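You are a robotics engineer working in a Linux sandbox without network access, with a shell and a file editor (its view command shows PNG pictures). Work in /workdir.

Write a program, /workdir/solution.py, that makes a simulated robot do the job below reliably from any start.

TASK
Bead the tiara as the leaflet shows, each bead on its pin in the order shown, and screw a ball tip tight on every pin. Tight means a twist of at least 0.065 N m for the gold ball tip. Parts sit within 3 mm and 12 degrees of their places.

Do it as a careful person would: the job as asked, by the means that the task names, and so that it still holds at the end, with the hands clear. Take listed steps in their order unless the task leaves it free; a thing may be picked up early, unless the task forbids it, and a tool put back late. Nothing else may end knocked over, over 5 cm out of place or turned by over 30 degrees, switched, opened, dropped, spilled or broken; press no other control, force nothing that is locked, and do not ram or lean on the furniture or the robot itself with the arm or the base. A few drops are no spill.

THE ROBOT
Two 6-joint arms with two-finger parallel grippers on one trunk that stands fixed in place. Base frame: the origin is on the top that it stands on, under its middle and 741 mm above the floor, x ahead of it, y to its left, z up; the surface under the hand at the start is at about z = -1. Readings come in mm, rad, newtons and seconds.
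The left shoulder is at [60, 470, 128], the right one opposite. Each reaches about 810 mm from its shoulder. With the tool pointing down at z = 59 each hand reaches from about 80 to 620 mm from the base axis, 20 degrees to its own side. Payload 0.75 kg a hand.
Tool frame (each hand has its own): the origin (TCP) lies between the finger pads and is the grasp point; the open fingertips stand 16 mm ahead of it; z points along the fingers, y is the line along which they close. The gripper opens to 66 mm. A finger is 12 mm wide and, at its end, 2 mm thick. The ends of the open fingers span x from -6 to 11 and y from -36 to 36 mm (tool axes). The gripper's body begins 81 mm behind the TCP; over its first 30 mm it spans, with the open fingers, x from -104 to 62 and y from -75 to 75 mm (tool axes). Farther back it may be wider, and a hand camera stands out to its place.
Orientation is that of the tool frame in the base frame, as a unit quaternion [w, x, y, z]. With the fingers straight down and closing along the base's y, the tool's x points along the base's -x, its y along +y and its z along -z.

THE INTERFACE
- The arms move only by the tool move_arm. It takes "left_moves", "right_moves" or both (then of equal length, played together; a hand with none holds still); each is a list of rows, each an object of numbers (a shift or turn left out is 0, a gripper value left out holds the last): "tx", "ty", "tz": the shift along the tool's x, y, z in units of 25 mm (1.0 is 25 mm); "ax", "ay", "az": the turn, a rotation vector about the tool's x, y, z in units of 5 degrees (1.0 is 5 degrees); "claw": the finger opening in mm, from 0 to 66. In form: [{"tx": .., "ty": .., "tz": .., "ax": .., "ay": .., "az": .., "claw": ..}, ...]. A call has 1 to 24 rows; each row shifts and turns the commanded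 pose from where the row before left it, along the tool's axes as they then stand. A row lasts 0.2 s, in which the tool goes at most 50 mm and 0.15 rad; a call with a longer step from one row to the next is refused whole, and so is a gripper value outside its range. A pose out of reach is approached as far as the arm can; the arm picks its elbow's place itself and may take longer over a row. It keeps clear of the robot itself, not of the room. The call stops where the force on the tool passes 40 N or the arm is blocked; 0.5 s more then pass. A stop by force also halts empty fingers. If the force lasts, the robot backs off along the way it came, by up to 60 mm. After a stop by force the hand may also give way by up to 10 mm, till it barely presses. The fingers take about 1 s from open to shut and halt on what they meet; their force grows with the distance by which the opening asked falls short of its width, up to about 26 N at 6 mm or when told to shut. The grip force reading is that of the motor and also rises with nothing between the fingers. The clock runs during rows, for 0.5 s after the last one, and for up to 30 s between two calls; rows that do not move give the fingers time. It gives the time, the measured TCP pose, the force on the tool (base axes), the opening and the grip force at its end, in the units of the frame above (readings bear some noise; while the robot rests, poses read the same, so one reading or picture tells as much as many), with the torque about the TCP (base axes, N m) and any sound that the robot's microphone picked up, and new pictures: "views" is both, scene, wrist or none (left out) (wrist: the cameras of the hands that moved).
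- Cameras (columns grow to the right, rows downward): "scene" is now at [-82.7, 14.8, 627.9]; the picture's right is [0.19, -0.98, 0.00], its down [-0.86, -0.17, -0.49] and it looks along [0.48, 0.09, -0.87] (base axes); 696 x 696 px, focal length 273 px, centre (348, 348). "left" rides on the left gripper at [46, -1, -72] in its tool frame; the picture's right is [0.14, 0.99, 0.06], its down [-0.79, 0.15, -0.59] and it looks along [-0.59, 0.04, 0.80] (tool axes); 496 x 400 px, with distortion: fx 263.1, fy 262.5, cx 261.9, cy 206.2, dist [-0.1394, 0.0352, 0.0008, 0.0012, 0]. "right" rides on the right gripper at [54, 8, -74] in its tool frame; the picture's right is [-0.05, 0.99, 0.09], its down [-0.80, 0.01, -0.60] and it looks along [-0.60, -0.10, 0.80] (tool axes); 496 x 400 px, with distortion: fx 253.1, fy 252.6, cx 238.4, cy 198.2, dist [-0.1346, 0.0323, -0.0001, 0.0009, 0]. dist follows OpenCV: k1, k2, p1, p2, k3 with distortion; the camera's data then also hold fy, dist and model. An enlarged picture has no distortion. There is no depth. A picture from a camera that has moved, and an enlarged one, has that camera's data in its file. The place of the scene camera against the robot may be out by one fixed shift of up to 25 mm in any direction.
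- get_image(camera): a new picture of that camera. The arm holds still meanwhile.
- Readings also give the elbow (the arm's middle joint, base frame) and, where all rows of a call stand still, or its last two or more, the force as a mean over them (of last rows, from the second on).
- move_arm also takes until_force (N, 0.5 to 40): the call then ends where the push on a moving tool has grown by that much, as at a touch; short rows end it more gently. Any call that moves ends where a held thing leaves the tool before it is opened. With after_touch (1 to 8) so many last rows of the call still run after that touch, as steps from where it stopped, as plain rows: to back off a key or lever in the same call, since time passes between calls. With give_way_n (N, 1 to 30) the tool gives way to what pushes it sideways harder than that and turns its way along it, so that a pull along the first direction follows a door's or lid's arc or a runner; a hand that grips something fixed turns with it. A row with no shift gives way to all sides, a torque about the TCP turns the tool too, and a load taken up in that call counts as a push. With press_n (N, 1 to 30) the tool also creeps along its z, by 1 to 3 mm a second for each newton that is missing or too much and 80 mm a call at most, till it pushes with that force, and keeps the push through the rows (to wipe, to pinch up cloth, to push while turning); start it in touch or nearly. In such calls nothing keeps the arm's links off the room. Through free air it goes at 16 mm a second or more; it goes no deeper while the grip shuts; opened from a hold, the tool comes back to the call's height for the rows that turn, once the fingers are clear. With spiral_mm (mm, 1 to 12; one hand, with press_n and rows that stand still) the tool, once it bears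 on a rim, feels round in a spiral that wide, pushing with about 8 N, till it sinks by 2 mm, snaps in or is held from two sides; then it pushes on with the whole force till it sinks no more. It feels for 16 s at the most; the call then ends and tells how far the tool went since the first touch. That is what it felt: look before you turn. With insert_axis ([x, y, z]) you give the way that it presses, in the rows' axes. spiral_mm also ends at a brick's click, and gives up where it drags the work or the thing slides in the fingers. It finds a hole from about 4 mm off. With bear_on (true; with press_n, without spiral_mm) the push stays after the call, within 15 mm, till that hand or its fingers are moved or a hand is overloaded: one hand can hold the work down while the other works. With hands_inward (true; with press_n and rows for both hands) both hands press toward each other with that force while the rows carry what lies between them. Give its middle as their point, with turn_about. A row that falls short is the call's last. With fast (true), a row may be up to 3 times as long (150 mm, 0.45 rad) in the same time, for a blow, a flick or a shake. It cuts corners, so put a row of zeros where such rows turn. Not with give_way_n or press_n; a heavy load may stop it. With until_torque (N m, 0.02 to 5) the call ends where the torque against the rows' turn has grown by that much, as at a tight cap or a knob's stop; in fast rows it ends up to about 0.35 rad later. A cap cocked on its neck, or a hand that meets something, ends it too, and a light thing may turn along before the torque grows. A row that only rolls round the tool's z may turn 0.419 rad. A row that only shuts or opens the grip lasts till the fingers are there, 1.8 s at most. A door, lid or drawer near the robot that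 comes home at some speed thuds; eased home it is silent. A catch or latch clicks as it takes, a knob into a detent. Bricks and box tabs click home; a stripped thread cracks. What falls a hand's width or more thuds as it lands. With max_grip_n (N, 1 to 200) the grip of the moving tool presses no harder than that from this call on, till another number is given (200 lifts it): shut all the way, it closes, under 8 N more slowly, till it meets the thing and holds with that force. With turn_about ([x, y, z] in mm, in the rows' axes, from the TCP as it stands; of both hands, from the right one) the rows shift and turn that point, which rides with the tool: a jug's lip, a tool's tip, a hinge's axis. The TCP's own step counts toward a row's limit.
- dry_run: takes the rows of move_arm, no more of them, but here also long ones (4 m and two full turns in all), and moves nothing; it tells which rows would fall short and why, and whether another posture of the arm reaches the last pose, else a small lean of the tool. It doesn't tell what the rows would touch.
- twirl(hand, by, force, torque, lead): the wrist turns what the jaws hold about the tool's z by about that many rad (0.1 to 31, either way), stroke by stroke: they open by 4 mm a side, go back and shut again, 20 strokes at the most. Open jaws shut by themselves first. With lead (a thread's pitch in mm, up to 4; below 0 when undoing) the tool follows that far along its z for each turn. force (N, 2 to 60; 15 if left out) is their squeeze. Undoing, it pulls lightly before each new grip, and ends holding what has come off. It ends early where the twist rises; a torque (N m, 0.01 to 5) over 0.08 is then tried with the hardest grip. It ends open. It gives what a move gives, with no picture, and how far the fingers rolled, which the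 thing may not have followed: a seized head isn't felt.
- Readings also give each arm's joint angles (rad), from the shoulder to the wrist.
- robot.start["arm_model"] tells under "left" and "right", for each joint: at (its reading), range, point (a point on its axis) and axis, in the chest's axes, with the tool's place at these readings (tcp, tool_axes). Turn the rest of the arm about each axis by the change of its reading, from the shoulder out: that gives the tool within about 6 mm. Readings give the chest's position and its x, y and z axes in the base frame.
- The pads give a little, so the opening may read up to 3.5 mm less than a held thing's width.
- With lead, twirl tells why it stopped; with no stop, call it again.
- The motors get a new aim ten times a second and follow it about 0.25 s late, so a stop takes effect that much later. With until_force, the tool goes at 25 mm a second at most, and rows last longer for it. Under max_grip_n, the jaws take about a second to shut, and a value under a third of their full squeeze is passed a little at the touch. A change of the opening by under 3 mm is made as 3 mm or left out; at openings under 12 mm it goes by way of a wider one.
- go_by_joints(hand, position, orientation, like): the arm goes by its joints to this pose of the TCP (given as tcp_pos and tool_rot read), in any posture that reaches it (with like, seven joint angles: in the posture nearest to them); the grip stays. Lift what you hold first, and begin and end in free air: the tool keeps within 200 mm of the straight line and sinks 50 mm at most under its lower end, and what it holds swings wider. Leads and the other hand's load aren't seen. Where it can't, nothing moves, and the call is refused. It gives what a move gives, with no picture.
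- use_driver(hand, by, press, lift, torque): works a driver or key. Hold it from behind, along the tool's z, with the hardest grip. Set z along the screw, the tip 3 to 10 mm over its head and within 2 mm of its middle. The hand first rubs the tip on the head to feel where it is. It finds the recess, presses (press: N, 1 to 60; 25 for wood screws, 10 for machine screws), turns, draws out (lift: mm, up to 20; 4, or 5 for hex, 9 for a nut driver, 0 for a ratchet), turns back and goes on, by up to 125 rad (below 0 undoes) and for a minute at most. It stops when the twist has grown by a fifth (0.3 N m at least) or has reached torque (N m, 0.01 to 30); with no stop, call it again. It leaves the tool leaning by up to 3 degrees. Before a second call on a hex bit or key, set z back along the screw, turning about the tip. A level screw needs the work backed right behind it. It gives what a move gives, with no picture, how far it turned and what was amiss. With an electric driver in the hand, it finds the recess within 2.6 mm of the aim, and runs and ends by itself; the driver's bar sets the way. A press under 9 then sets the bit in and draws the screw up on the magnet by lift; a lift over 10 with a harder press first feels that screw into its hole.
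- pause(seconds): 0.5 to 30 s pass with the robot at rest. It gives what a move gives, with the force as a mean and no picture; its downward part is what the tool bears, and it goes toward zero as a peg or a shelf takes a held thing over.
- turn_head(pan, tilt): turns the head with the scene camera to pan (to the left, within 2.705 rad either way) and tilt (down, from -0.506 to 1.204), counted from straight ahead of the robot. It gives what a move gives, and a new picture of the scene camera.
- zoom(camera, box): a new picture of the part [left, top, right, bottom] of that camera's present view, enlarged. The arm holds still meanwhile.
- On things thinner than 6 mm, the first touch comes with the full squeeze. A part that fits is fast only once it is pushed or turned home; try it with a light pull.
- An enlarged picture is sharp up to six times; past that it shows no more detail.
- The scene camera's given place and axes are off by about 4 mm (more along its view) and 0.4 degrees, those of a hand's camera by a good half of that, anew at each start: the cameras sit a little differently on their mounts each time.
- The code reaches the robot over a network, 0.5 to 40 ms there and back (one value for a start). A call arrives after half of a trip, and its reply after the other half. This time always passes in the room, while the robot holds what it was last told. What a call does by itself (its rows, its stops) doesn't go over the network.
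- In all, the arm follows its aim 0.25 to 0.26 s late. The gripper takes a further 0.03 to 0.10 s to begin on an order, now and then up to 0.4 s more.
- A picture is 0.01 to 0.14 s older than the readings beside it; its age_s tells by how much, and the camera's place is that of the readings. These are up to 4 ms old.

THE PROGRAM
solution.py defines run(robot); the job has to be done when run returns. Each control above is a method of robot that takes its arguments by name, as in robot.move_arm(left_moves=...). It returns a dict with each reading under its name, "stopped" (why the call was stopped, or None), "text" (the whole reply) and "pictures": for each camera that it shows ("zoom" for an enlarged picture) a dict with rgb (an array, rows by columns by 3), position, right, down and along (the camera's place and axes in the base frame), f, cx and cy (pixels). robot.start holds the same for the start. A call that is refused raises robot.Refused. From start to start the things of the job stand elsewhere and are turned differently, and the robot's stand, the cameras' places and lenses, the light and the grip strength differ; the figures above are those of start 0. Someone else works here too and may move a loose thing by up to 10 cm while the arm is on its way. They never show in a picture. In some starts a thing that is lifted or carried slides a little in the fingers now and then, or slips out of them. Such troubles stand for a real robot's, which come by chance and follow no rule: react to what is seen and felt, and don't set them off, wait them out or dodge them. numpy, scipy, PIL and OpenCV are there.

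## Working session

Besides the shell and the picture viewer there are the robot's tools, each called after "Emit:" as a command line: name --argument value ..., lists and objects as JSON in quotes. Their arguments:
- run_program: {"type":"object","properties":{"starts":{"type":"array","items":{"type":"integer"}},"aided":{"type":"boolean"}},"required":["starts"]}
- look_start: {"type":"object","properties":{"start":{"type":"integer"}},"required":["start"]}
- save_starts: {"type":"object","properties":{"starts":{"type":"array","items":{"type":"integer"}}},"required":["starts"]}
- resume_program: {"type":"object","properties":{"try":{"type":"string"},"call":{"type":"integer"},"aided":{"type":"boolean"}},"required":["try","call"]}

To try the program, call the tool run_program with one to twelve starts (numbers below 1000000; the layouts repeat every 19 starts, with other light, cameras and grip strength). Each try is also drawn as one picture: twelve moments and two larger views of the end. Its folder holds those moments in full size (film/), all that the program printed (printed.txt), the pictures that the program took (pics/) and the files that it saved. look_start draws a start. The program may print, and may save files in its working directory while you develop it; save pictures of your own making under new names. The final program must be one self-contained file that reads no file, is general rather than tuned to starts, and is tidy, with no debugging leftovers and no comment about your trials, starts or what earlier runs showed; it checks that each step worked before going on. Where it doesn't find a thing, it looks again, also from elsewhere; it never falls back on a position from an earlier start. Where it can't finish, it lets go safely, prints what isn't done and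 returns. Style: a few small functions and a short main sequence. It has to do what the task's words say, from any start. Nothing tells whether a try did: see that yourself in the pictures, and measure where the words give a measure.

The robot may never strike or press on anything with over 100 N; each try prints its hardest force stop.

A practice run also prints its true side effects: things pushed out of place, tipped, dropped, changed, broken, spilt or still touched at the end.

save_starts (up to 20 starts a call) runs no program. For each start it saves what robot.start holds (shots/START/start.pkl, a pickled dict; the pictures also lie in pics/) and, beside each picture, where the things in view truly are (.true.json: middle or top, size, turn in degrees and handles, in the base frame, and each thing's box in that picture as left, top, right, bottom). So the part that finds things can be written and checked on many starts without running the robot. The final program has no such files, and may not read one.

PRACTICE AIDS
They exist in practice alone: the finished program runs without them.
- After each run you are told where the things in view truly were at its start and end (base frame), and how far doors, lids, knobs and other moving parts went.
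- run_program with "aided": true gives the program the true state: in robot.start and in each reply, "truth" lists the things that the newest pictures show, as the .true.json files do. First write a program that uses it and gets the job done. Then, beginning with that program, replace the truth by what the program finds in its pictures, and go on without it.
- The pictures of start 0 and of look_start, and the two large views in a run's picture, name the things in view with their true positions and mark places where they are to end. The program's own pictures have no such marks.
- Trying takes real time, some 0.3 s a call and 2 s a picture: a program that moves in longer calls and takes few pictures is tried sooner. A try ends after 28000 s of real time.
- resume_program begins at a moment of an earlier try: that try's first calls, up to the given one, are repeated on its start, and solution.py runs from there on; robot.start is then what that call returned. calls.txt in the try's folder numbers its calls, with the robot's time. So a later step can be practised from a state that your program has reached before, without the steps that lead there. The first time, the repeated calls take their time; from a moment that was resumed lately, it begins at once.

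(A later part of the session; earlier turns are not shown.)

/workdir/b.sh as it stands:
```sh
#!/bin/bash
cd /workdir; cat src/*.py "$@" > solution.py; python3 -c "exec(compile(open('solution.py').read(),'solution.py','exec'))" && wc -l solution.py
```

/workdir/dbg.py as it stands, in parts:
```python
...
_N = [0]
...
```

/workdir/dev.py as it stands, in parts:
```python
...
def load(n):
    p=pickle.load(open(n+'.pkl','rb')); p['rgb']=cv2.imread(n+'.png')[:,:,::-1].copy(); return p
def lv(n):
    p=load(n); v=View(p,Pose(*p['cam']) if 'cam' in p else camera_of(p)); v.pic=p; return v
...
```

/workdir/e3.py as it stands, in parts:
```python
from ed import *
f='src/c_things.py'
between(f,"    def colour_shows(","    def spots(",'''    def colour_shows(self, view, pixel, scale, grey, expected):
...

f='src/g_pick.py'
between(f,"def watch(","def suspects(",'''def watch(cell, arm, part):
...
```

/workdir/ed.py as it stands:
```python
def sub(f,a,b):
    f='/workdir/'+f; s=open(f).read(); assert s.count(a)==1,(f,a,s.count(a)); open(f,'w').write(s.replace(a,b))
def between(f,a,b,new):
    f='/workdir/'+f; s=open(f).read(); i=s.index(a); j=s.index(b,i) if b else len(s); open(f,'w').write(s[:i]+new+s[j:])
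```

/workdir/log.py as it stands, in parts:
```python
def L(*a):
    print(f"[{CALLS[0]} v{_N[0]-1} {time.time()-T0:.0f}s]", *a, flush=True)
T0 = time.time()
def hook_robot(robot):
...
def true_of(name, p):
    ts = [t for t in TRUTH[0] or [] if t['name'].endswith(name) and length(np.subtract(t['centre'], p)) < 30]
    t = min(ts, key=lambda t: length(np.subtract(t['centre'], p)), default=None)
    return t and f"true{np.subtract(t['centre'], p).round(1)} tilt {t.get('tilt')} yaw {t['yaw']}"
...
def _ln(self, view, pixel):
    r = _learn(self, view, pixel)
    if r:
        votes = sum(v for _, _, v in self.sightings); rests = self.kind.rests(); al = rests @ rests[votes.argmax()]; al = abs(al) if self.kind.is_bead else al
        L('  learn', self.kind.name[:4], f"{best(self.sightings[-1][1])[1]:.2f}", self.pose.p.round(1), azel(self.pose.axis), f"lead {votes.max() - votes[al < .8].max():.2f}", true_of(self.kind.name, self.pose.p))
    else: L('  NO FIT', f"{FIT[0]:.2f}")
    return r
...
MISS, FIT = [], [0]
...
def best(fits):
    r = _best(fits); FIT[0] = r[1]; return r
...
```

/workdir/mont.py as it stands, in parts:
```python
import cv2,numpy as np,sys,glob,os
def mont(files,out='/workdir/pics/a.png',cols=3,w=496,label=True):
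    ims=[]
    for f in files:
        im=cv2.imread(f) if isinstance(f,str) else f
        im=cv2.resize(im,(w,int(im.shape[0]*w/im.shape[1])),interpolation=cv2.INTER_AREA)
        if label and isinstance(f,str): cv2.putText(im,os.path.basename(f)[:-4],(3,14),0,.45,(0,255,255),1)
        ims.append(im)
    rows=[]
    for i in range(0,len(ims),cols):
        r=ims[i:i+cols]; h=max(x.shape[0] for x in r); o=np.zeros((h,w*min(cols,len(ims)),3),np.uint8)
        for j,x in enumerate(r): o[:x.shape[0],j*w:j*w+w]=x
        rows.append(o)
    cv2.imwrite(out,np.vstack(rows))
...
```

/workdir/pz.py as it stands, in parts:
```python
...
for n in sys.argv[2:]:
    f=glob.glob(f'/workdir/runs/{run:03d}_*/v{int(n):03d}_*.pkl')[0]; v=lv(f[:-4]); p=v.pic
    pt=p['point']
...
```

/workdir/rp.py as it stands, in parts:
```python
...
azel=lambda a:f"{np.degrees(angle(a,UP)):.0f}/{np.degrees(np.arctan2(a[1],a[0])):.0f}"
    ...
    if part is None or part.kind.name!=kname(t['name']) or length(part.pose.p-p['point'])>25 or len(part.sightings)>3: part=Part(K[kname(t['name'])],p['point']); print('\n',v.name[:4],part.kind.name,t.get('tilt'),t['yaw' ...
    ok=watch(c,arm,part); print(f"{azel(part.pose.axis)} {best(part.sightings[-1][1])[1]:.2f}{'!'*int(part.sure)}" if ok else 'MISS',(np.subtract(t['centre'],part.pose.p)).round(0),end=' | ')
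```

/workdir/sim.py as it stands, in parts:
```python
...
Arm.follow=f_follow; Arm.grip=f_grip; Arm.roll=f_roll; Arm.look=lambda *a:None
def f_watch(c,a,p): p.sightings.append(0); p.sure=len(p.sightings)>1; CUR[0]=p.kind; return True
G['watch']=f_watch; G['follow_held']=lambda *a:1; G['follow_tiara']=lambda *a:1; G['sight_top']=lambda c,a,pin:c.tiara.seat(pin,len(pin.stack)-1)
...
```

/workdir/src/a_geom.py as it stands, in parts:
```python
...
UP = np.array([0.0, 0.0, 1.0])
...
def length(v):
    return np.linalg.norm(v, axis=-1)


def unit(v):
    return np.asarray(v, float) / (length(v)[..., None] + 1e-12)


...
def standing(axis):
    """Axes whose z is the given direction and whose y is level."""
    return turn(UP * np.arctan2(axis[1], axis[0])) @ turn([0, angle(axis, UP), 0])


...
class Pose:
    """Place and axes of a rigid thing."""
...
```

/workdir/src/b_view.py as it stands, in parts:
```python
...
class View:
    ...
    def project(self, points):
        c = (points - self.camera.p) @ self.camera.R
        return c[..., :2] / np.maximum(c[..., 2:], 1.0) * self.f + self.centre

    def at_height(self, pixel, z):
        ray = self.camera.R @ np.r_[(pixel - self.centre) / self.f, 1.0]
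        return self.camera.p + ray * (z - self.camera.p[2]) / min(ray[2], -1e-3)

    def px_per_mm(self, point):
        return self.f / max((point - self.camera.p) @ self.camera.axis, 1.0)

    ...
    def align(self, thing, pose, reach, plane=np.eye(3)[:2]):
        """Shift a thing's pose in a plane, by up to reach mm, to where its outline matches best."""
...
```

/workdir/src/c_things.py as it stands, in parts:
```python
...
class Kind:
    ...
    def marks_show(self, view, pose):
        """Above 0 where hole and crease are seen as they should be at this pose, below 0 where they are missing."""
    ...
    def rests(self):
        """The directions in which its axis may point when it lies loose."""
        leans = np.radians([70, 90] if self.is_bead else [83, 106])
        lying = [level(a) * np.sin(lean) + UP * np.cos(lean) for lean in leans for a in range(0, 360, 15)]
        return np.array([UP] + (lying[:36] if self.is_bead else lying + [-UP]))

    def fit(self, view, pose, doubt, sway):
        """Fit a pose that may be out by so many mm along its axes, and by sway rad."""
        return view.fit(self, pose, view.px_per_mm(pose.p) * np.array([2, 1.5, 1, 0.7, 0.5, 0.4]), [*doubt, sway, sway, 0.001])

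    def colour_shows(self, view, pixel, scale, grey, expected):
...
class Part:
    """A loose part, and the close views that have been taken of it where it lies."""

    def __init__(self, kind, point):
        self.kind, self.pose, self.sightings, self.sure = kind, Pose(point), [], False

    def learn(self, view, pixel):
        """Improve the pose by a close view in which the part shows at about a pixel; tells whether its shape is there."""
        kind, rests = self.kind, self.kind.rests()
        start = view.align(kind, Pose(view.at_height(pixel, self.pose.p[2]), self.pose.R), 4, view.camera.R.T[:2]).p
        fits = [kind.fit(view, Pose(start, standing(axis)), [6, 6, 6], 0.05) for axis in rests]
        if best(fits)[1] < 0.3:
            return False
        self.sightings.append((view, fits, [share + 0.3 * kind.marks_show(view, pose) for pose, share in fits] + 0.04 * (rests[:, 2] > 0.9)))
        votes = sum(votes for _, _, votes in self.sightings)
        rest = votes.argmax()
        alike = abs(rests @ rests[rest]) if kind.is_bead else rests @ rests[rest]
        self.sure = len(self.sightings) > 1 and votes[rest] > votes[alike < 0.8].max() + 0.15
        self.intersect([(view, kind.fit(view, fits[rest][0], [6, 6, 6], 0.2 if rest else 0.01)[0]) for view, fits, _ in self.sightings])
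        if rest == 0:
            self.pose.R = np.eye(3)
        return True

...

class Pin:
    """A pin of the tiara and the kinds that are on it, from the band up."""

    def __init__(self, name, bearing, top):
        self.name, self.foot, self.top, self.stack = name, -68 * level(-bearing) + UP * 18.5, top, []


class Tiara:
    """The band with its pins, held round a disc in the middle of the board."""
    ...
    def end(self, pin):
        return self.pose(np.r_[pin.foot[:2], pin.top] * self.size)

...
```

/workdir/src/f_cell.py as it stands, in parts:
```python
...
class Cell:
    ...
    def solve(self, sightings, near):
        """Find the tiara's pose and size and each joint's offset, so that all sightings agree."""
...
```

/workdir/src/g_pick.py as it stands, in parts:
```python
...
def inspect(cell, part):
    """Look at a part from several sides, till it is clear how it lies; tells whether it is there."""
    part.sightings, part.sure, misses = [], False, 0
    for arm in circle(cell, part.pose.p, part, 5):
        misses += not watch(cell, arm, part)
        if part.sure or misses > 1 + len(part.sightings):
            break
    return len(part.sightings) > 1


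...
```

```bash
cd /workdir && cat > e4.py <<'EOF'
from ed import *
f='src/c_things.py'
sub(f,"        return view.fit(self, pose, view.px_per_mm(pose.p) * np.array([2, 1.5, 1, 0.7, 0.5, 0.4]), [*doubt, sway, sway, 0.001])\n",
'''        reaches = [reach * view.px_per_mm(pose.p) for reach in (4, 3, 2, 1.5, 1, 0.7, 0.5, 0.4) if reach <= max(doubt)]
        return view.fit(self, pose, reaches, [*doubt, sway, sway, 0.001])
''')
between(f,"        start = view.align(kind, Pose(view.at_height(","class Pin:",'''        start = view.at_height(pixel, self.pose.p[2])
        pose, share = best(kind.fit(view, Pose(start, standing(axis)), [25] * 3, 0.05) for axis in rests)
        if share < 0.3:
            return False
        self.intersect(self.sightings + [(view, pose)])
        starts = [(view, view.at_height(view.project(pose.p), self.pose.p[2])) for view, pose in self.sightings]
        fits = [[(view, *kind.fit(view, Pose(start, standing(axis)), [3] * 3, 0.05)) for view, start in starts] for axis in rests]
        votes = np.array([sum(share + 0.3 * kind.marks_show(view, pose) for view, pose, share in each) for each in fits])
        votes[0] += 0.04 * len(starts)
        rest = votes.argmax()
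        alike = abs(rests @ rests[rest]) if kind.is_bead else rests @ rests[rest]
        self.lead = votes[rest] - votes[alike < 0.8].max()
        self.intersect([(view, kind.fit(view, pose, [2] * 3, 0.2)[0] if rest else Pose(pose.p)) for view, pose, _ in fits[rest]])
        return True

    def intersect(self, sightings):
        """Take the pose that agrees best with those seen in some views; later views count more."""
        rays = [unit(pose.p - view.camera.p) for view, pose in sightings]
        weights = [(np.eye(3) - 0.99 * np.outer(ray, ray)) * 2 ** i for i, ray in enumerate(rays)]
        middle = np.linalg.solve(sum(weights), sum(weight @ pose.p for weight, (_, pose) in zip(weights, sightings)))
        self.pose, self.sightings = Pose(middle, standing(unit(sum(pose.axis for _, pose in sightings)))), sightings


''')
sub(f,'''    """A loose part, and the close views that have been taken of it where it lies."""''','''    """A loose part, the close views of it where it lies, and by how much they favour its pose over any other."""''')
sub(f,"self.sightings, self.sure = kind, Pose(point), [], False","self.sightings, self.lead = kind, Pose(point), [], 0.0")
f='src/g_pick.py'
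sub(f,"part.sightings, part.sure, misses = [], False, 0","part.sightings, misses = [], 0")
sub(f,"if part.sure or misses","if len(part.sightings) > 1 and part.lead > 0.2 or misses")
sub('sim.py',"p.sure=len(p.sightings)>1;","p.lead=1;")
between('log.py',"        votes = sum(v for","    else: L('  NO FIT'",'''        L('  learn', self.kind.name[:4], f"{FIT[0]:.2f}", self.pose.p.round(1), azel(self.pose.axis), f"lead {self.lead:.2f}", true_of(self.kind.name, self.pose.p))
''')
sub('rp.py',"{best(part.sightings[-1][1])[1]:.2f}{'!'*int(part.sure)}","L{part.lead:.2f}")
EOF
python3 e4.py && time python3 rp.py 23
```

```text
 v026 purple bead 0 -264.0: 0/0 L0.27 [ 1. -2. -1.] | 0/0 L0.64 [ 1. -1. -1.] | 0/0 L0.96 [ 2. -1. -1.] | 0/0 L1.32 [ 2. -2.  1.] | 
 v039 blue bead 90 -47.0: 78/-46 L0.38 [ 1. -3. -0.] | 90/135 L0.82 [ 2. -4. -1.] | 90/135 L1.18 [ 2. -4. -1.] | 
 v043 blue bead 0 -38.0: 0/0 L0.57 [ 2. -3. -1.] | 0/0 L1.38 [ 2. -3. -0.] | 0/0 L2.04 [ 2. -3. -0.] | 
 v048 red bead 0 25.0: 0/0 L0.15 [ 2. -3. -0.] | 0/0 L0.77 [ 2. -3. -0.] | 0/0 L0.97 [ 2. -3. -0.] | 
 v053 red bead 0 68.0: 0/0 L0.03 [-0. -2. -2.] | 0/0 L0.44 [-2. -3.  1.] | 0/0 L0.75 [-2. -2.  0.] | 0/0 L1.03 [-2. -2.  0.] | 
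 v059 blue bead 90 -89.0: 88/92 L0.40 [-0. -3.  1.] | 90/91 L0.78 [-0. -4.  1.] | 90/92 L1.22 [-0. -3.  1.] | 
 v072 white bead 0 -217.0: 0/0 L0.43 [ 3. -4. -2.] | 0/0 L1.02 [ 2. -2.  1.] | 0/0 L1.59 [ 2. -2.  1.] | 0/0 L2.06 [ 2. -2.  1.] | 
 v085 white bead 0 63.0: 0/0 L0.41 [ 4. -5. -5.] | 0/0 L1.08 [ 3. -3. -1.] | 0/0 L1.67 [ 3. -3. -2.] | 
 v098 white bead 0 46.0: 0/0 L0.37 [ 5. -4. -5.] | 0/0 L0.92 [ 3. -3. -1.] | 0/0 L1.44 [ 3. -3. -1.] | 
 v103 red bead 0 -86.0: 0/0 L0.21 [ 0.  1. -3.] | 0/0 L0.35 [ 0. -1. -0.] | 0/0 L0.55 [ 0. -1. -1.] | 
 v116 blue bead 90 -117.0: 90/63 L0.67 [ 2. -3.  0.] | 91/64 L1.05 [ 2. -2.  1.] | 89/64 L1.45 [ 2. -2.  1.] | 89/64 L1.73 [ 2. -2.  1.] | 
 v126 blue bead 90 -117.0: 89/63 L0.42 [ 2. -2. -2.] | 87/65 L0.65 [ 3. -2.  0.] | 88/64 L1.18 [ 3. -2.  0.] | 
 v135_l_sight_top blue bead NOT ON
 v136_l_sight_top blue bead NOT ON89/64 L2.00 [ 2. -2.  0.] | 
 v138 blue bead 90 -117.0: 88/62 L0.35 [ 1. -2. -3.] | 89/65 L0.43 [ 2. -2.  1.] | 90/65 L0.78 [ 3. -2.  0.] | 88/65 L1.03 [ 3. -2.  0.] | 
 v148 blue bead 90 -117.0: 91/64 L0.50 [ 2. -2.  0.] | 
 v155_l_sight_top blue bead NOT ON
 v156_l_sight_top blue bead NOT ON91/63 L1.13 [ 1. -2.  2.] | 90/63 L1.60 [ 2. -2.  1.] | 90/64 L1.72 [ 2. -2.  1.] | 
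 v166 blue bead 90 -117.0: 68/-108 L0.11 [ 2. -2. -1.] | 88/66 L0.66 [ 3. -1.  0.] | 89/65 L1.19 [ 3. -2.  0.] | 
 v175_l_sight_top blue bead NOT ON
 v176_l_sight_top blue bead NOT ON89/64 L1.96 [ 2. -2.  1.] | 
 v178 blue bead 90 -117.0: 70/-108 L0.34 [ 5. -2.  8.] | 90/64 L0.49 [ 2. -2.  1.] | 
 v190 ball tip 0 -158.0: 0/0 L0.47 [ 1. -2.  1.] | 0/0 L1.28 [ 2. -3. -1.] | 0/0 L2.02 [ 2. -3. -1.] | 
 v208 ball tip 0 -58.0: 0/0 L0.50 [-1. -5.  2.] | 0/0 L0.98 [ 0. -3.  0.] | 0/0 L1.31 [-0. -3. -0.] | 
 v226 ball tip 83 7.0: 86/-9 L0.06 [-0. -6.  4.] | 86/-5 L0.18 [ 1. -5.  2.] | 86/-6 L0.24 [ 1. -5.  2.] | 86/-6 L0.47 [ 1. -5.  2.] | 
real	0m57.027s
user	0m55.739s
sys	0m0.879s
```

```bash
cd /workdir && python3 - <<'EOF'
from ed import *
# keep the tool's reply short: the long log goes to a file, only a digest is printed
sub('log.py','''    print(f"[{CALLS[0]} v{_N[0]-1} {time.time()-T0:.0f}s]", *a, flush=True)
''','''    with open('log.txt', 'a') as f: _print(f"[{CALLS[0]} v{_N[0]-1} {time.time()-T0:.0f}s]", *a, file=f)
_print = print
def print(*a, **k):
    _print(f"[{CALLS[0]}]", *a, **k); L('!!', *a)
''')
EOF
./b.sh dbg.py log.py
```

```text
1478 solution.py
```

Emit:
run_program --starts '[1]' --aided true

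```text
start 1: the program ran to its end; ended at 2082 s after 1400 calls; force stops 0; side effects: none; picture: runs/024_start1/film.png
truly, at the start (base frame, mm): large purple bead middle [165.0, -76.0, 0.0], turned 35.0 degrees; white bead middle [201.0, 278.0, 8.0], turned 62.0 degrees; red bead middle [339.0, -224.0, -1.0], turned 33.0 degrees; long blue bead middle [336.0, 237.0, 8.0], turned 61.0 degrees; red bead middle [174.0, 24.0, -1.0], turned 167.0 degrees; white bead middle [361.0, 179.0, 8.0], turned 135.0 degrees; red bead middle [373.0, -147.0, 9.0], turned 104.0 degrees; white bead middle [264.0, 381.0, -3.0], turned -177.0 degrees; long blue bead middle [191.0, 216.0, 8.0], turned -5.0 degrees; long blue bead middle [220.0, -70.0, 8.0], turned -90.0 degrees; gold ball tip middle [190.0, -215.0, -3.0], turned -40.0 degrees; gold ball tip middle [148.0, 207.0, -2.0], turned 13.0 degrees; gold ball tip middle [426.0, 33.0, -2.0], turned 114.0 degrees; yellow bead middle [302.0, -126.0, 8.0], turned -84.0 degrees; tiara band middle [300.0, 101.0, 45.0], turned -84.0 degrees; tiara bead board middle [292.0, 100.0, 2.0], turned -84.0 degrees
truly, at the end (base frame, mm): large purple bead middle [247.0, 105.0, 29.0], turned 133.0 degrees; white bead middle [248.0, 104.0, 44.0], turned 141.0 degrees; red bead middle [261.0, 69.0, 27.0], turned 115.0 degrees; long blue bead middle [291.0, 46.0, 29.0], turned -64.0 degrees; red bead middle [256.0, 142.0, 27.0], turned 70.0 degrees; white bead middle [261.0, 69.0, 41.0], turned 34.0 degrees; red bead middle [248.0, 105.0, 58.0], turned 86.0 degrees; white bead middle [256.0, 142.0, 41.0], turned 27.0 degrees; long blue bead middle [285.0, 167.0, 29.0], turned 31.0 degrees; long blue bead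 middle [248.0, 105.0, 75.0], turned -49.0 degrees; gold ball tip middle [257.0, 142.0, 55.0], turned -131.0 degrees; gold ball tip middle [261.0, 69.0, 55.0], turned 129.0 degrees; gold ball tip middle [115.0, 35.0, -2.0], turned -60.0 degrees; gold ball tip middle [292.0, 46.0, 45.0], turned -108.0 degrees; gold ball tip middle [285.0, 167.0, 45.0], turned 98.0 degrees; green bead middle [194.0, 322.0, 9.0], turned -84.0 degrees
[93] blue bead for the left outer pin: the blue bead is held badly for the left outer pin
[190] blue bead for the right outer pin: the blue bead is held badly for the right outer pin
[509] ball tip for the right inner pin: the ball tip is not seen on the right inner pin
[847] ball tip for the left outer pin: the ball tip does not go onto the left outer pin
[927] ball tip for the left outer pin: the ball tip does not go onto the left outer pin
[1007] ball tip for the left outer pin: the ball tip does not go onto the left outer pin
[1069] ball tip for the left outer pin: the ball tip does not go onto the left outer pin
[1189] ball tip for the centre pin: the ball tip is not seen on the centre pin
[1225] ball tip for the centre pin: the ball tip is not seen on the centre pin
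[1301] ball tip for the centre pin: the ball tip does not go onto the centre pin
[1319] ball tip for the centre pin: the ball tip is not seen on the centre pin
[1331] ball tip for the centre pin: the ball tip is not seen on the centre pin
[1374] ball tip for the centre pin: the ball tip is not seen on the centre pin
[1387] ball tip for the centre pin: the ball tip is not seen on the centre pin
[1399] ball tip for the centre pin: the ball tip is not seen on the centre pin
[1399] Stopped: it was tried too often
[1400] Not done: ball tip on the centre pin
```

```bash
cd /workdir && cat > lg.sh <<'EOF'
#!/bin/bash
# lg.sh run firstcall lastcall [exclude-regex]
awk -v a=$2 -v b=$3 '{n=substr($1,2)+0; if(n>=a&&n<=b)print}' /workdir/runs/$(printf %03d $1)_*/log.txt | grep -Ev "${4:-^$}" | sed -E 's/array//g; s/ +/ /g; s/\[ /[/g; s/ \]/]/g; s/\.0\b//g' | cut -c1-${W:-170}
EOF
chmod +x lg.sh; ./lg.sh 24 50 200 'learn|tiara|slide'; ./lg.sh 24 0 1400 | grep STEP
```

```text
[51 v18 103s] calibrated [313.06 103.58 0.83] 0.957 [1.6 0.3 -0.1 -3.8 0. 0.5] [0.1 0. 0.1 0.2 -0.3 -1.9]
[59 v25 119s] survey [('yell', 299, -126, 8), ('ball', 221, 74, 8), ('red ', 370, -147, 9), ('ball', 244, 238, 8), ('blue', 334, 238, 8), ('ball', 186, -215, -3), ('blue'
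[59 v25 119s] STEP purple bead centre
[63 v27 127s] plan left tilt 0 phi 0 open 30 direct 
[71 v28 139s] take True (([1.7, -0. , 8.4]), 18.1, 33.2)
[73 v29 143s] held 0.53 [1.1 0.1 7.9] moved [-0.6 0.1 -0.5] lean 0 az -19 true[2.6 -1.4 0.5] tilt 1 yaw 112
[78 v29 149s] enter 0 misses [0.2 -1. 0.3] [-0.3 -1.5 1.6] [-0.7 -1.8 0.3] F [0.5, 0.4, 1.4]
[82 v30 158s] top (([-1.4, -2.3, 0.]), 'in tool', ([-1. , 1. , 6.9])) 0.58 true[0.9 -2.5 1.3] tilt 0 yaw 112
[83 v30 159s] STEP blue bead left outer
[87 v32 166s] plan left tilt 28 phi -60 open 22 direct 
[93 v33 177s] take True (([1.8, 0. , 11.6]), 11.4, 33.1)
[93 v33 177s] !! blue bead for the left outer pin: the blue bead is held badly for the left outer pin
[95 v34 183s] held 0.78 [1.7 -0. 11.6] moved [-0.1 -0. 0.] lean 8 az 32 true[3. -1.6 0.9] tilt 171 yaw -173
[99 v34 187s] set down [229.1 20.6 10.2] lean 8 az 29
[107 v41 199s] survey [('yell', 299, -126, 8), ('ball', 221, 75, 8), ('red ', 370, -147, 9), ('ball', 244, 238, 8), ('blue', 230, 19, 8), ('ball', 186, -215, -3), ('blue'
[109 v42 202s] top None 0.13 None
[111 v43 205s] top None 0.14 None
[115 v45 212s] plan left tilt 31 phi -60 open 22 direct 
[121 v46 225s] take True (([1.7, 0. , 11.6]), 11.4, 33)
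[124 v47 232s] held 0.74 [1.9 -0. 11.7] moved [0.1 -0. 0.1] lean 0 az -10 true[1.9 -1.4 0.4] tilt 179 yaw 83
[129 v47 238s] enter 0 misses [0.6 -0.4 -0.2] [-0.5 -0.3 0.2] [0.1 -0.2 -0.2] F [0, -0.5, 1.6]
[133 v48 245s] top (([-0.8, -1.9, -0.]), 'in tool', ([1.7, 0.2, 13.6])) 0.59 true[2. -2. 1.] tilt 180 yaw 84
[134 v48 246s] STEP red bead left inner
[138 v50 254s] plan left tilt 0 phi 0 open 26 direct 
[144 v51 261s] take True (([2.2, -0. , 8.7]), 15.7, 33.1)
[146 v52 265s] held 0.52 [2.4 0.1 8.4] moved [0.2 0.1 -0.4] lean 0 az -74 true[1.7 -1.8 -0.2] tilt 0 yaw 61
[151 v52 270s] enter 0 misses [0.1 -0.3 -0.2] [-0.1 -0.1 -0.2] [-0.4 0.6 -1.2] F [-0.5, -0.5, 1.7]
[155 v53 276s] top (([-0.5, -0.2, 0.]), 'in tool', ([1.9, 0.7, 10.3])) 0.50 true[1.5 -1.3 0.8] tilt 0 yaw 60
[156 v53 277s] STEP red bead right inner
[161 v55 285s] plan right tilt 0 phi 0 open 26 direct 
[167 v56 293s] take True (([3.6, -0. , 8.3]), 15, 32.4)
[169 v57 296s] held 0.48 [3.9 -0.1 8.7] moved [0.4 -0.1 0.4] lean 1 az 130 true[2.1 -1.6 0.8] tilt 1 yaw 98
[174 v57 302s] enter 0 misses [0.5 -0.2 1.5] [0.8 0.1 1.] [0.1 -0.7 -2.8] F [0.7, 4, 1.8]
[178 v58 307s] top (([1. , 0.4, 0.]), 'in tool', ([3.3, -1.6, 7.9])) 0.60 true[2.9 -1.3 0.8] tilt 0 yaw 99
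[179 v58 309s] STEP blue bead right outer
[183 v60 315s] plan left tilt -36 phi 54 open 22 direct 
[190 v61 330s] take True (([5.5, 0. , 12.4]), 11.4, 33.1)
[190 v61 330s] !! blue bead for the right outer pin: the blue bead is held badly for the right outer pin
[193 v62 343s] held 0.57 [5.2 0.2 12.3] moved [-0.3 0.2 -0.2] lean 16 az -44 true[2.9 -2.4 3.] tilt 166 yaw 158
[197 v62 347s] set down [148.8 80.5 -1.2] lean 17 az -43
[59 v25 119s] STEP purple bead centre
[83 v30 159s] STEP blue bead left outer
[134 v48 246s] STEP red bead left inner
[156 v53 277s] STEP red bead right inner
[179 v58 309s] STEP blue bead right outer
[233 v76 408s] STEP white bead right inner
[256 v81 442s] STEP white bead centre
[278 v86 484s] STEP white bead left inner
[302 v91 522s] STEP red bead centre
[333 v97 570s] STEP blue bead centre
[356 v102 608s] STEP ball tip left inner
[468 v123 821s] STEP ball tip right inner
[689 v174 1253s] STEP ball tip right outer
[802 v196 1531s] STEP ball tip left outer
[1150 v300 2222s] STEP ball tip centre
```

```bash
cd /workdir && ./lg.sh 24 485 530; echo ...; ./lg.sh 24 745 880 'tiara'
```

```text
[485 v127 848s] set down [209.1 20.2 7.3] lean 0 az -123
[487 v128 852s] learn ball 0.84 [210.8 22.5 5.6] lean 0 az 0 lead 0.56 true[1.2 -2.5 3.4] tilt 0 yaw 173
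[489 v129 856s] learn ball 0.86 [210.1 20.7 7.9] lean 0 az 0 lead 1.06 true[1.9 -0.7 1.1] tilt 0 yaw 173
[489 v129 857s] plan left tilt 0 phi 0 open 22 direct 
[492 v130 863s] learn ball 0.81 [209.4 21.1 7.8] lean 0 az 0 lead 1.21 true[2.6 -1.1 1.2] tilt 0 yaw 173
[496 v130 874s] take True (([0.4, -0. , 8.7]), 11.8, 33.3)
[498 v131 879s] held 0.61 [0.5 0. 8.8] moved [0.1 0. 0.1] lean 0 az -67 true[2.5 -1.1 1.1] tilt 0 yaw -142
[498 v131 879s] tiara 0.57 moved [-2.4 -6.8 -0.] 0.1 true[0.8 0.1 0.1] tilt 0 yaw -86
[503 v131 889s] enter 0 misses [0.2 -0.8 -0.1] [-1.3 0.1 -0.6] [-0.4 -1.7 2.] F [0.5, -1.4, 1.7]
[504 v132 889s] held 0.74 [0.9 0.1 9.2] moved [0.3 0.1 0.4] lean 0 az 98 true[2. -1.4 0.3] tilt 0 yaw -142
[505 v132 896s] stroke 74/75 drift [-3.3 -1.6 -0.5] w 12 F [-0.7, -1.6, 2.5] T 0.01
[507 v132 905s] start True off [-0.6 -1.5 -1.2]
[509 v133 906s] top None 0.24 None
[509 v133 906s] !! ball tip for the right inner pin: the ball tip is not seen on the right inner pin
[518 v140 919s] survey [('yell', 299, -126, 8), ('ball', 221, 74, 8), ('ball', 262, 25, 8), ('ball', 145, 209, -3), ('ball', 424, 34, -3), ('gree', 192, 317, 9)]
[520 v141 922s] top None 0.17 None
[522 v142 925s] top None 0.12 None
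[524 v143 927s] learn ball 0.63 [262.3 25.3 6.9] lean 85 az 84 lead 0.13 true[2.7 -1.3 1.1] tilt 83 yaw 158
[526 v144 931s] learn ball 0.62 [262. 25.1 7.3] lean 82 az 85 lead 0.14 true[3. -1.1 0.7] tilt 83 yaw 158
[528 v145 936s] learn ball 0.61 [262.2 25.2 7.2] lean 83 az 85 lead 0.44 true[2.8 -1.2 0.8] tilt 83 yaw 158
[528 v145 937s] plan left tilt 36 phi 106 open 25 stage CROSS
[530 v146 942s] learn ball 0.64 [261.9 25.2 7.] lean 84 az 85 lead 0.39 true[3.1 -1.2 1.] tilt 83 yaw 158
...
[745 v186 1378s] enter 0 misses [-0.2 0.2 -0.6] [1.1 -0.1 -0.8] [1.3 1.8 6.9] F [4.6, 6.7, 2.9]
[746 v187 1379s] held 0.73 [1.7 -0.2 10.6] moved [-0.3 -0.2 0.4] lean 1 az -114 true[2.4 -1.5 0.4] tilt 1 yaw -36
[746 v187 1379s] start False off [1. 1.8 3.7]
[748 v188 1382s] held 0.66 [1.6 -0.2 10.8] moved [-0.1 -0. 0.2] lean 0 az -108 true[2.4 -1.8 1.2] tilt 1 yaw -36
[753 v188 1394s] enter 0 misses [-0.4 0.2 -2.6] [-0.6 -0.1 -1.] [0.1 1.1 5.9] F [3.9, 7.9, 2.1]
[754 v189 1395s] held 0.75 [1.4 -0.2 11.] moved [-0.2 -0. 0.2] lean 0 az -113 true[2.1 -0.9 1.2] tilt 1 yaw -36
[754 v189 1395s] start False off [0. 1.1 2.9]
[756 v190 1398s] held 0.71 [1.5 -0.2 11.1] moved [0. -0. 0.1] lean 0 az -101 true[2.6 -1.4 0.8] tilt 1 yaw -36
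[761 v190 1407s] enter 1.3 misses [0.1 0.4 1.5] [0.3 0.5 1.5] [-0.8 1.5 1.9] F [-1.1, 1.2, 6.6]
[762 v191 1408s] held 0.53 [1.1 -0.3 10.7] moved [-0.3 -0. -0.4] lean 1 az -123 true[1.2 -2.2 2.6] tilt 1 yaw -20
[763 v191 1417s] stroke 148/149 drift [-0.3 -0.4 -0.5] w 12 F [1.5, 3.6, 12.5] T 0
[765 v191 1420s] start True off [-1.9 0.5 -0.5]
[767 v192 1421s] top (([-3.5, -0.4, 0.]), 'in tool', ([1.5, -2.2, 0.2])) 0.79 true[-0.7 -1.8 1.1] tilt 0 yaw -169
[772 v192 1440s] stroke 270/270 drift [2.2 0.9 -0.6] w 12.2 F [2.4, 5, 8.3] T 0
[775 v193 1444s] top (([-0.3, 1.2, -0.]), 'in tool', ([1.4, -2.5, 6.2])) 0.74 true[1.8 -0.4 1.1] tilt 0 yaw -76
[779 v193 1462s] stroke 270/270 drift [-0.1 0. -0.5] w 12.2 F [-3, -5.1, -0.5] T -0.03
[782 v194 1466s] top (([-0.6, 0.4, -0.]), 'in tool', ([0. , 0.2, 7.2])) 0.64 true[1.1 -1.6 0.1] tilt 0 yaw 15
[784 v194 1482s] stroke 269/270 drift [-0.3 0.2 -0.4] w 12 F [1.3, 2.9, 6.2] T -0.01
[787 v195 1486s] top (([-0.4, 0.5, -0.]), 'in tool', ([-0.2, -0.2, 8.9])) 0.55 true[1.7 -1. 0.1] tilt 0 yaw 108
[792 v195 1503s] stroke 215/270 STOP drift [1.3 -1.7 -0.2] w 12 F [2.8, 3.3, 1.2] T -0.15
[795 v196 1512s] top (([2.2, -0.5, -0.]), 'in tool', ([3.4, 3.2, 5.9])) 0.52 true[4.1 -2.4 -0.9] tilt 0 yaw -104
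[800 v196 1524s] stroke 7/270 STOP drift [0.7 1.6 0.] w 11.5 F [2.7, 5.7, 0] T -0.08
[802 v196 1531s] STEP ball tip left outer
[806 v197 1538s] learn ball 0.81 [146.7 208.2 -3.6] lean 0 az 0 lead 0.52 true[1.3 -1.2 1.6] tilt 0 yaw 13
[808 v198 1541s] learn ball 0.86 [146.4 209.2 -2.] lean 0 az 0 lead 1.09 true[1.6 -2.2 0.] tilt 0 yaw 13
[808 v198 1542s] plan left tilt 0 phi 0 open 22 direct 
[810 v199 1545s] learn ball 0.72 [146.6 209.2 -2.] lean 0 az 0 lead 1.20 true[1.4 -2.2 -0.] tilt 0 yaw 13
[814 v199 1550s] take True (([1.5, -0. , 8.6]), 12.2, 33)
[816 v200 1554s] held 0.68 [1.2 0.2 8.6] moved [-0.3 0.2 -0.1] lean 0 az 87 true[1.8 -1.6 0.5] tilt 2 yaw 103
[821 v200 1563s] enter 0 misses [0.3 0.2 -0.3] [-0.4 -0.2 0.3] [-0.7 -3.2 2.4] F [0.8, -2, 3.5]
[822 v201 1563s] held 0.79 [1.1 0.2 8.7] moved [-0.2 -0. 0.1] lean 1 az 102 true[2.2 -1.8 0.6] tilt 2 yaw 103
[822 v201 1563s] start False off [-0.7 -3.1 -0.5]
[824 v202 1568s] held 0.64 [1.1 0.2 8.8] moved [-0. 0. 0.1] lean 0 az 118 true[2.3 -2. 0.3] tilt 2 yaw 103
[829 v202 1575s] enter 0 misses [-0. 0.1 1.6] [0.2 -0.3 0.5] [0.7 -3.2 3.5] F [0.2, -1.9, 6.8]
[830 v203 1576s] held 0.55 [1. 0.1 6.6] moved [-0. -0.1 -2.2] lean 1 az 129 true[1.9 -1.1 0.2] tilt 19 yaw 114
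[830 v203 1576s] start False off [0.8 -3.3 2.9]
[832 v204 1579s] held 0.37 [1.1 0.1 6.7] moved [0. -0. 0.1] lean 0 az 137 true[2.2 -1.5 0.] tilt 20 yaw 114
[837 v204 1587s] enter 1.3 misses [1.1 0.1 0.] [0.5 -0.5 -0.] [1.3 -2.6 5.6] F [-2.3, 0.7, 13.4]
[838 v205 1588s] held 0.53 [0.7 0.1 6.4] moved [-0.4 0. -0.3] lean 1 az 131 true[1.6 -1.4 1.] tilt 24 yaw 115
[838 v205 1588s] start False off [1.3 -0.9 3.1]
[840 v206 1592s] held 0.37 [0.7 0.1 6.5] moved [0.1 -0. 0.1] lean 0 az -99 true[1.7 -1.2 1.1] tilt 25 yaw 115
[845 v206 1600s] enter -1.3 misses [1.6 -0.6 0.2] [-0.4 -0.2 -0.4] [-0.9 -1.8 4.5] F [-0.7, -0.8, 6.7]
[846 v207 1601s] held 0.54 [0.5 0.1 6.6] moved [-0.2 0. 0.] lean 0 az 98 true[2.7 -1.5 0.4] tilt 24 yaw 115
[846 v207 1601s] start False off [-1. -3. 1.7]
[847 v207 1605s] !! ball tip for the left outer pin: the ball tip does not go onto the left outer pin
[849 v208 1610s] held 0.44 [0.5 0.1 6.3] moved [-0.1 -0.1 -0.3] lean 0 az 107 true[3. -1.8 0.3] tilt 25 yaw 56
[853 v208 1617s] set down [229.2 20.2 10.5] lean 0 az 102
[861 v215 1629s] survey [('yell', 299, -126, 8), ('ball', 221, 74, 8), ('ball', 229, 20, 8), ('gree', 192, 317, 9)]
[863 v216 1632s] top None 0.11 None
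[865 v217 1634s] top None 0.21 None
[867 v218 1637s] learn ball 0.84 [222.2 74.4 7.2] lean 0 az 0 lead 0.59 true[1.8 -1.4 1.8] tilt 0 yaw -95
[870 v219 1643s] learn ball 0.60 [221.5 74.4 8.3] lean 0 az 0 lead 1.08 true[2.5 -1.4 0.7] tilt 0 yaw -95
[870 v219 1643s] plan right tilt -24 phi -24 open 22 stage 
[873 v220 1652s] learn ball 0.83 [221.5 73.9 8.] lean 0 az 0 lead 1.71 true[2.5 -0.9 1.] tilt 0 yaw -95
[877 v220 1659s] take True (([3.9, 0. , 10.7]), 11.8, 32.8)
[879 v221 1663s] held 0.59 [4. -0.3 11.1] moved [0.1 -0.3 0.4] lean 0 az -116 true[1.7 -0.8 0.6] tilt 1 yaw -35
```

```bash
cd /workdir && ./lg.sh 24 1150 1400 'learn|survey|plan|take|set down' | cut -c1-140; cat > pe.py <<'EOF'
# views round the pin in question, with the believed pin end (from the next view's tiara pose)
from col import *
run=int(sys.argv[1]); ims=[]; R=float(os.environ.get('R',17))
for n in sys.argv[2:]:
    f=glob.glob(f'/workdir/runs/{run:03d}_*/v{int(n):03d}_*.pkl')[0]; v=lv(f[:-4]); p=v.pic
    nx=load(glob.glob(f'/workdir/runs/{run:03d}_*/v{int(n)+1:03d}_*.pkl')[0][:-4]); T=(nx if 'tiara' in nx and p['caller']=='enter' else p)['tiara']
    t=Tiara(); t.pose,t.size=Pose(T[0],T[1]),T[2]; pt=min((t.end(q) for q in t.pins),key=lambda e:length(e-p['point']))
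    c=v.project(pt+UP*4); s=v.px_per_mm(pt)*R/150
    M=np.array([[s,0,c[0]-150*s],[0,s,c[1]-150*s]]); im=cv2.warpAffine(p['rgb'][:,:,::-1],M,(300,300),flags=cv2.INTER_CUBIC|cv2.WARP_INVERSE_MAP)
    im=(255*(im/255.)**0.7).astype(np.uint8); cv2.putText(im,f.split('/')[-1][:-4],(3,14),0,0.5,(0,255,255),1)
    cv2.drawMarker(im,tuple(((v.project(pt)-c)/s+150).round().astype(int).tolist()),(0,255,0),0,9); ims.append(im)
while len(ims)%5: ims.append(ims[0]*0)
cv2.imwrite('/workdir/pics/a.png',np.vstack([np.hstack(ims[i:i+5]) for i in range(0,len(ims),5)]))
EOF
python3 pe.py 24 131 132 133 186 187 190 191 192 200 201 202 203 204 206 207
```

```text
[1150 v300 2222s] STEP ball tip centre
[1162 v304 2247s] held 0.64 [0.5 0.1 8.3] moved [-0.1 0.1 0.1] lean 0 az 18 true[2.6 -1.8 0.6] tilt 0 yaw 97
[1162 v304 2247s] tiara 0.72 moved [2.4 -6.2 -0.] -0 true[-3.6 -2.8 6.1] tilt 7 yaw -82
[1167 v304 2255s] enter 0 misses [0.2 0.5 -0.1] [0.2 0.3 -0.1] [0.6 -0.2 0.5] F [-0.4, -0.4, 2.2]
[1168 v305 2255s] held 0.65 [0.3 0.1 8.4] moved [-0.2 0. 0.1] lean 0 az 125 true[1.9 -2.5 0.3] tilt 1 yaw 97
[1168 v305 2255s] start False off [0.7 -0.1 -2.4]
[1170 v306 2262s] held 0.66 [0.3 -0.1 8.5] moved [-0. -0.1 0.] lean 0 az 122 true[2.1 -2.1 0.7] tilt 1 yaw 98
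[1170 v306 2262s] tiara 0.71 moved [0.4 -0.5 0.] 0 true[-4. -2.3 6.1] tilt 7 yaw -82
[1175 v306 2270s] enter 0 misses [-0.5 -0.3 -0.2] [-0.2 -0.2 1.3] [1. 0.3 0.] F [1.5, -0.9, 7.3]
[1176 v307 2270s] held 0.70 [0.2 0. 8.7] moved [-0.1 0.1 0.2] lean 0 az 121 true[2.3 -2.5 0.9] tilt 1 yaw 97
[1176 v307 2270s] start False off [1. 0.4 -3.]
[1178 v308 2275s] held 0.62 [0.2 -0.1 8.6] moved [0. -0.1 -0.1] lean 0 az 141 true[2.3 -2.3 0.7] tilt 1 yaw 98
[1178 v308 2275s] tiara 0.52 moved [-0.3 0.2 0.] -0 true[-2.6 -3.5 6.1] tilt 7 yaw -82
[1183 v308 2283s] enter 1.3 misses [0.1 0.5 -0.9] [0.3 0.7 0.3] [1. -1.6 1.2] F [0.7, -1.2, 2.3]
[1184 v309 2284s] held 0.71 [0.1 0.1 8.8] moved [-0.1 0.2 0.2] lean 0 az 136 true[2.4 -2.1 0.7] tilt 1 yaw 98
[1185 v309 2297s] stroke 149/149 drift [-2.5 -1.4 -0.8] w 12 F [-0.6, -0.1, 2.7] T 0.01
[1187 v309 2303s] start True off [1.2 -0.2 -1.8]
[1189 v310 2304s] top None 0.22 None
[1189 v310 2304s] !! ball tip for the centre pin: the ball tip is not seen on the centre pin
[1200 v318 2320s] top None 0.25 None
[1202 v319 2322s] top None 0.13 None
[1214 v323 2345s] held 0.51 [0.4 0.2 8.5] moved [-0.1 0.2 -0.4] lean 0 az 22 true[3.2 -1. -0.4] tilt 0 yaw -100
[1214 v323 2345s] tiara 0.72 moved [1. -0.2 -0.] -0 true[1.4 0.7 0.1] tilt 0 yaw -86
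[1219 v323 2353s] enter 0 misses [1. 0.1 0.3] [0.8 0. 0.9] [0.6 -0.6 1.2] F [1.8, -2.9, 3.2]
[1220 v324 2353s] held 0.67 [0.2 0.1 8.9] moved [-0.2 -0.1 0.4] lean 0 az 135 true[2.8 -1.7 -0.1] tilt 1 yaw -100
[1221 v324 2369s] stroke 148/149 drift [-9.3 -2.8 -1.2] w 12.3 F [-4.5, 1.1, 8.7] T 0.03
[1223 v324 2387s] start True off [0.7 -0.4 -2.]
[1225 v325 2391s] top None 0.36 None
[1225 v325 2391s] !! ball tip for the centre pin: the ball tip is not seen on the centre pin
[1236 v333 2410s] top None 0.30 None
[1238 v334 2413s] top None 0.11 None
[1240 v335 2414s] NOT SEEN ball tip [279.96 72.81 19.02] None
[1242 v336 2418s] NOT SEEN ball tip [279.96 72.81 19.02] None
[1254 v340 2444s] held 0.56 [3.5 0.2 11.8] moved [-0.6 0.2 -0.2] lean 0 az 7 true[4.1 -1. 0.6] tilt 1 yaw 22
[1270 v344 2476s] held 0.59 [1.7 0.1 9.2] moved [-0.1 0.1 -0.] lean 0 az -31 true[2.4 -1.3 0.6] tilt 0 yaw 67
[1270 v344 2476s] tiara 0.62 moved [-1.8 3.4 0.] 0 true[1.2 0.4 0.1] tilt 0 yaw -87
[1275 v344 2483s] enter 0 misses [-0.4 0.1 -1.2] [0.1 0.1 -1.8] [-0.4 -0.5 0.7] F [0.4, -1.9, 3.6]
[1276 v345 2483s] held 0.78 [1.5 0.1 9.5] moved [-0.1 -0. 0.3] lean 0 az 77 true[2.8 -2. 0.2] tilt 0 yaw 68
[1276 v345 2483s] start False off [-0.4 -0.4 -2.3]
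[1278 v346 2487s] held 0.55 [1.5 0.2 9.8] moved [-0.1 0.1 0.3] lean 0 az -26 true[2.1 -2.3 0.3] tilt 0 yaw 67
[1278 v346 2487s] tiara 0.66 moved [0.4 -0.2 0.] -0 true[0.8 0.6 0.1] tilt 0 yaw -87
[1283 v346 2493s] enter 0 misses [-0.3 1. -0.5] [-0.5 -0.2 0.8] [1. -1. 0.9] F [0.4, -1.6, 2.1]
[1284 v347 2494s] held 0.74 [1.4 0.1 9.7] moved [-0.1 -0.1 -0.1] lean 0 az -107 true[2.9 -2.3 0.8] tilt 0 yaw 67
[1284 v347 2494s] start False off [1. -0.9 -1.9]
[1286 v348 2496s] held 0.58 [1.4 0.1 9.7] moved [0. 0. 0.] lean 0 az -95 true[2.4 -2.2 0.9] tilt 0 yaw 68
[1286 v348 2496s] tiara 0.66 moved [-0.4 -0. -0.] -0 true[1.1 0.6 0.1] tilt 0 yaw -87
[1291 v348 2502s] enter 1.3 misses [0.2 0.7 -0.2] [-0. 0.6 -1.2] [-0. -1.5 0.5] F [0.2, -1.1, 2.6]
[1292 v349 2503s] held 0.73 [1.3 0.1 9.8] moved [-0.1 0. 0.1] lean 0 az 58 true[2.1 -2. 1.3] tilt 0 yaw 67
[1292 v349 2503s] start False off [0.3 -0.2 -2.4]
[1294 v350 2506s] held 0.60 [1.3 0.1 9.8] moved [-0. -0. -0.] lean 0 az 128 true[2.3 -1.9 0.9] tilt 0 yaw 67
[1294 v350 2506s] tiara 0.68 moved [0.3 0.1 -0.] -0 true[0.8 0.4 0.1] tilt 0 yaw -87
[1299 v350 2512s] enter -1.3 misses [0.5 -0.7 -0.] [0.1 0.2 -0.1] [0.7 -0.3 0.5] F [0.6, -0.1, 2.7]
[1300 v351 2512s] held 0.77 [1.3 0.2 9.9] moved [-0.1 0. 0.1] lean 0 az 108 true[2.6 -1.8 1.3] tilt 0 yaw 67
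[1300 v351 2512s] start False off [0.4 -1.5 -2.4]
[1301 v351 2514s] !! ball tip for the centre pin: the ball tip does not go onto the centre pin
[1303 v352 2517s] held 0.77 [1.3 0.1 9.7] moved [-0. -0.1 -0.2] lean 0 az -157 true[2.8 -2.6 0.7] tilt 0 yaw 22
[1317 v360 2538s] top (([-2.1, -1.9, -0.]), 'in tool', ([-3.7, -1.9, 66.3])) 0.31 None
[1319 v361 2542s] top None 0.18 None
[1319 v361 2542s] !! ball tip for the centre pin: the ball tip is not seen on the centre pin
[1329 v369 2557s] top (([-2. , -2.2, -0.]), 'in tool', ([-1.3, -2.3, 66.8])) 0.31 None
[1331 v370 2561s] top None 0.17 None
[1331 v370 2561s] !! ball tip for the centre pin: the ball tip is not seen on the centre pin
[1341 v378 2576s] top None 0.29 None
[1343 v379 2579s] top None 0.11 None
[1355 v383 2604s] held 0.69 [-0.4 0.1 10.2] moved [-0. 0.1 -0.1] lean 0 az -160 true[2.6 -1.8 1.1] tilt 0 yaw 82
[1355 v383 2604s] tiara 0.66 moved [0.2 -0.2 0.] -0 true[0.6 0.6 0.1] tilt 0 yaw -87
[1360 v383 2611s] enter 0 misses [-0.1 -0.5 -0.6] [1. 0.2 -0.9] [0.8 -0.5 0.1] F [0.4, -0.9, 2.6]
[1361 v384 2611s] held 0.73 [-0.5 0.2 10.3] moved [-0.1 0. 0.1] lean 0 az 49 true[2. -1.8 0.8] tilt 0 yaw 83
[1361 v384 2611s] start False off [0.8 -0.4 -2.9]
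[1363 v385 2615s] held 0.57 [-0.5 0.2 10.3] moved [-0. 0. 0.] lean 0 az 34 true[2.4 -2.3 0.5] tilt 0 yaw 82
[1363 v385 2615s] tiara 0.67 moved [-0.5 -0. -0.] -0 true[1. 0.6 0.1] tilt 0 yaw -87
[1368 v385 2621s] enter 0 misses [-0.3 1.3 -1.2] [0.2 -0.3 0.5] [-0.7 -0.1 1.] F [0.5, -0.3, 2]
[1369 v386 2622s] held 0.75 [-0.6 0.2 10.5] moved [-0.1 -0. 0.2] lean 0 az 125 true[2.8 -2.1 0.9] tilt 1 yaw 82
[1370 v386 2636s] stroke 148/149 drift [-7.2 -2.3 -2.5] w 12.3 F [-4.2, 2.9, 2] T 0.06
[1372 v386 2650s] start True off [-0.6 -0.1 -2.]
[1374 v387 2651s] top None 0.19 None
[1374 v387 2651s] !! ball tip for the centre pin: the ball tip is not seen on the centre pin
[1385 v395 2666s] top (([-1. , -1.8, 0.]), 'in tool', ([-3.2, -0.2, 64.5])) 0.30 None
[1387 v396 2669s] top None 0.40 None
[1387 v396 2669s] !! ball tip for the centre pin: the ball tip is not seen on the centre pin
[1397 v404 2684s] top (([-1.9, 0.4, -0.]), 'in tool', ([-1.4, -2.6, 67.3])) 0.31 None
[1399 v405 2687s] top None 0.43 None
[1399 v405 2687s] !! ball tip for the centre pin: the ball tip is not seen on the centre pin
[1399 v405 2687s] !! Stopped: it was tried too often
[1400 v405 2689s] !! Not done: ball tip on the centre pin
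[1400 v405 2689s] END
```

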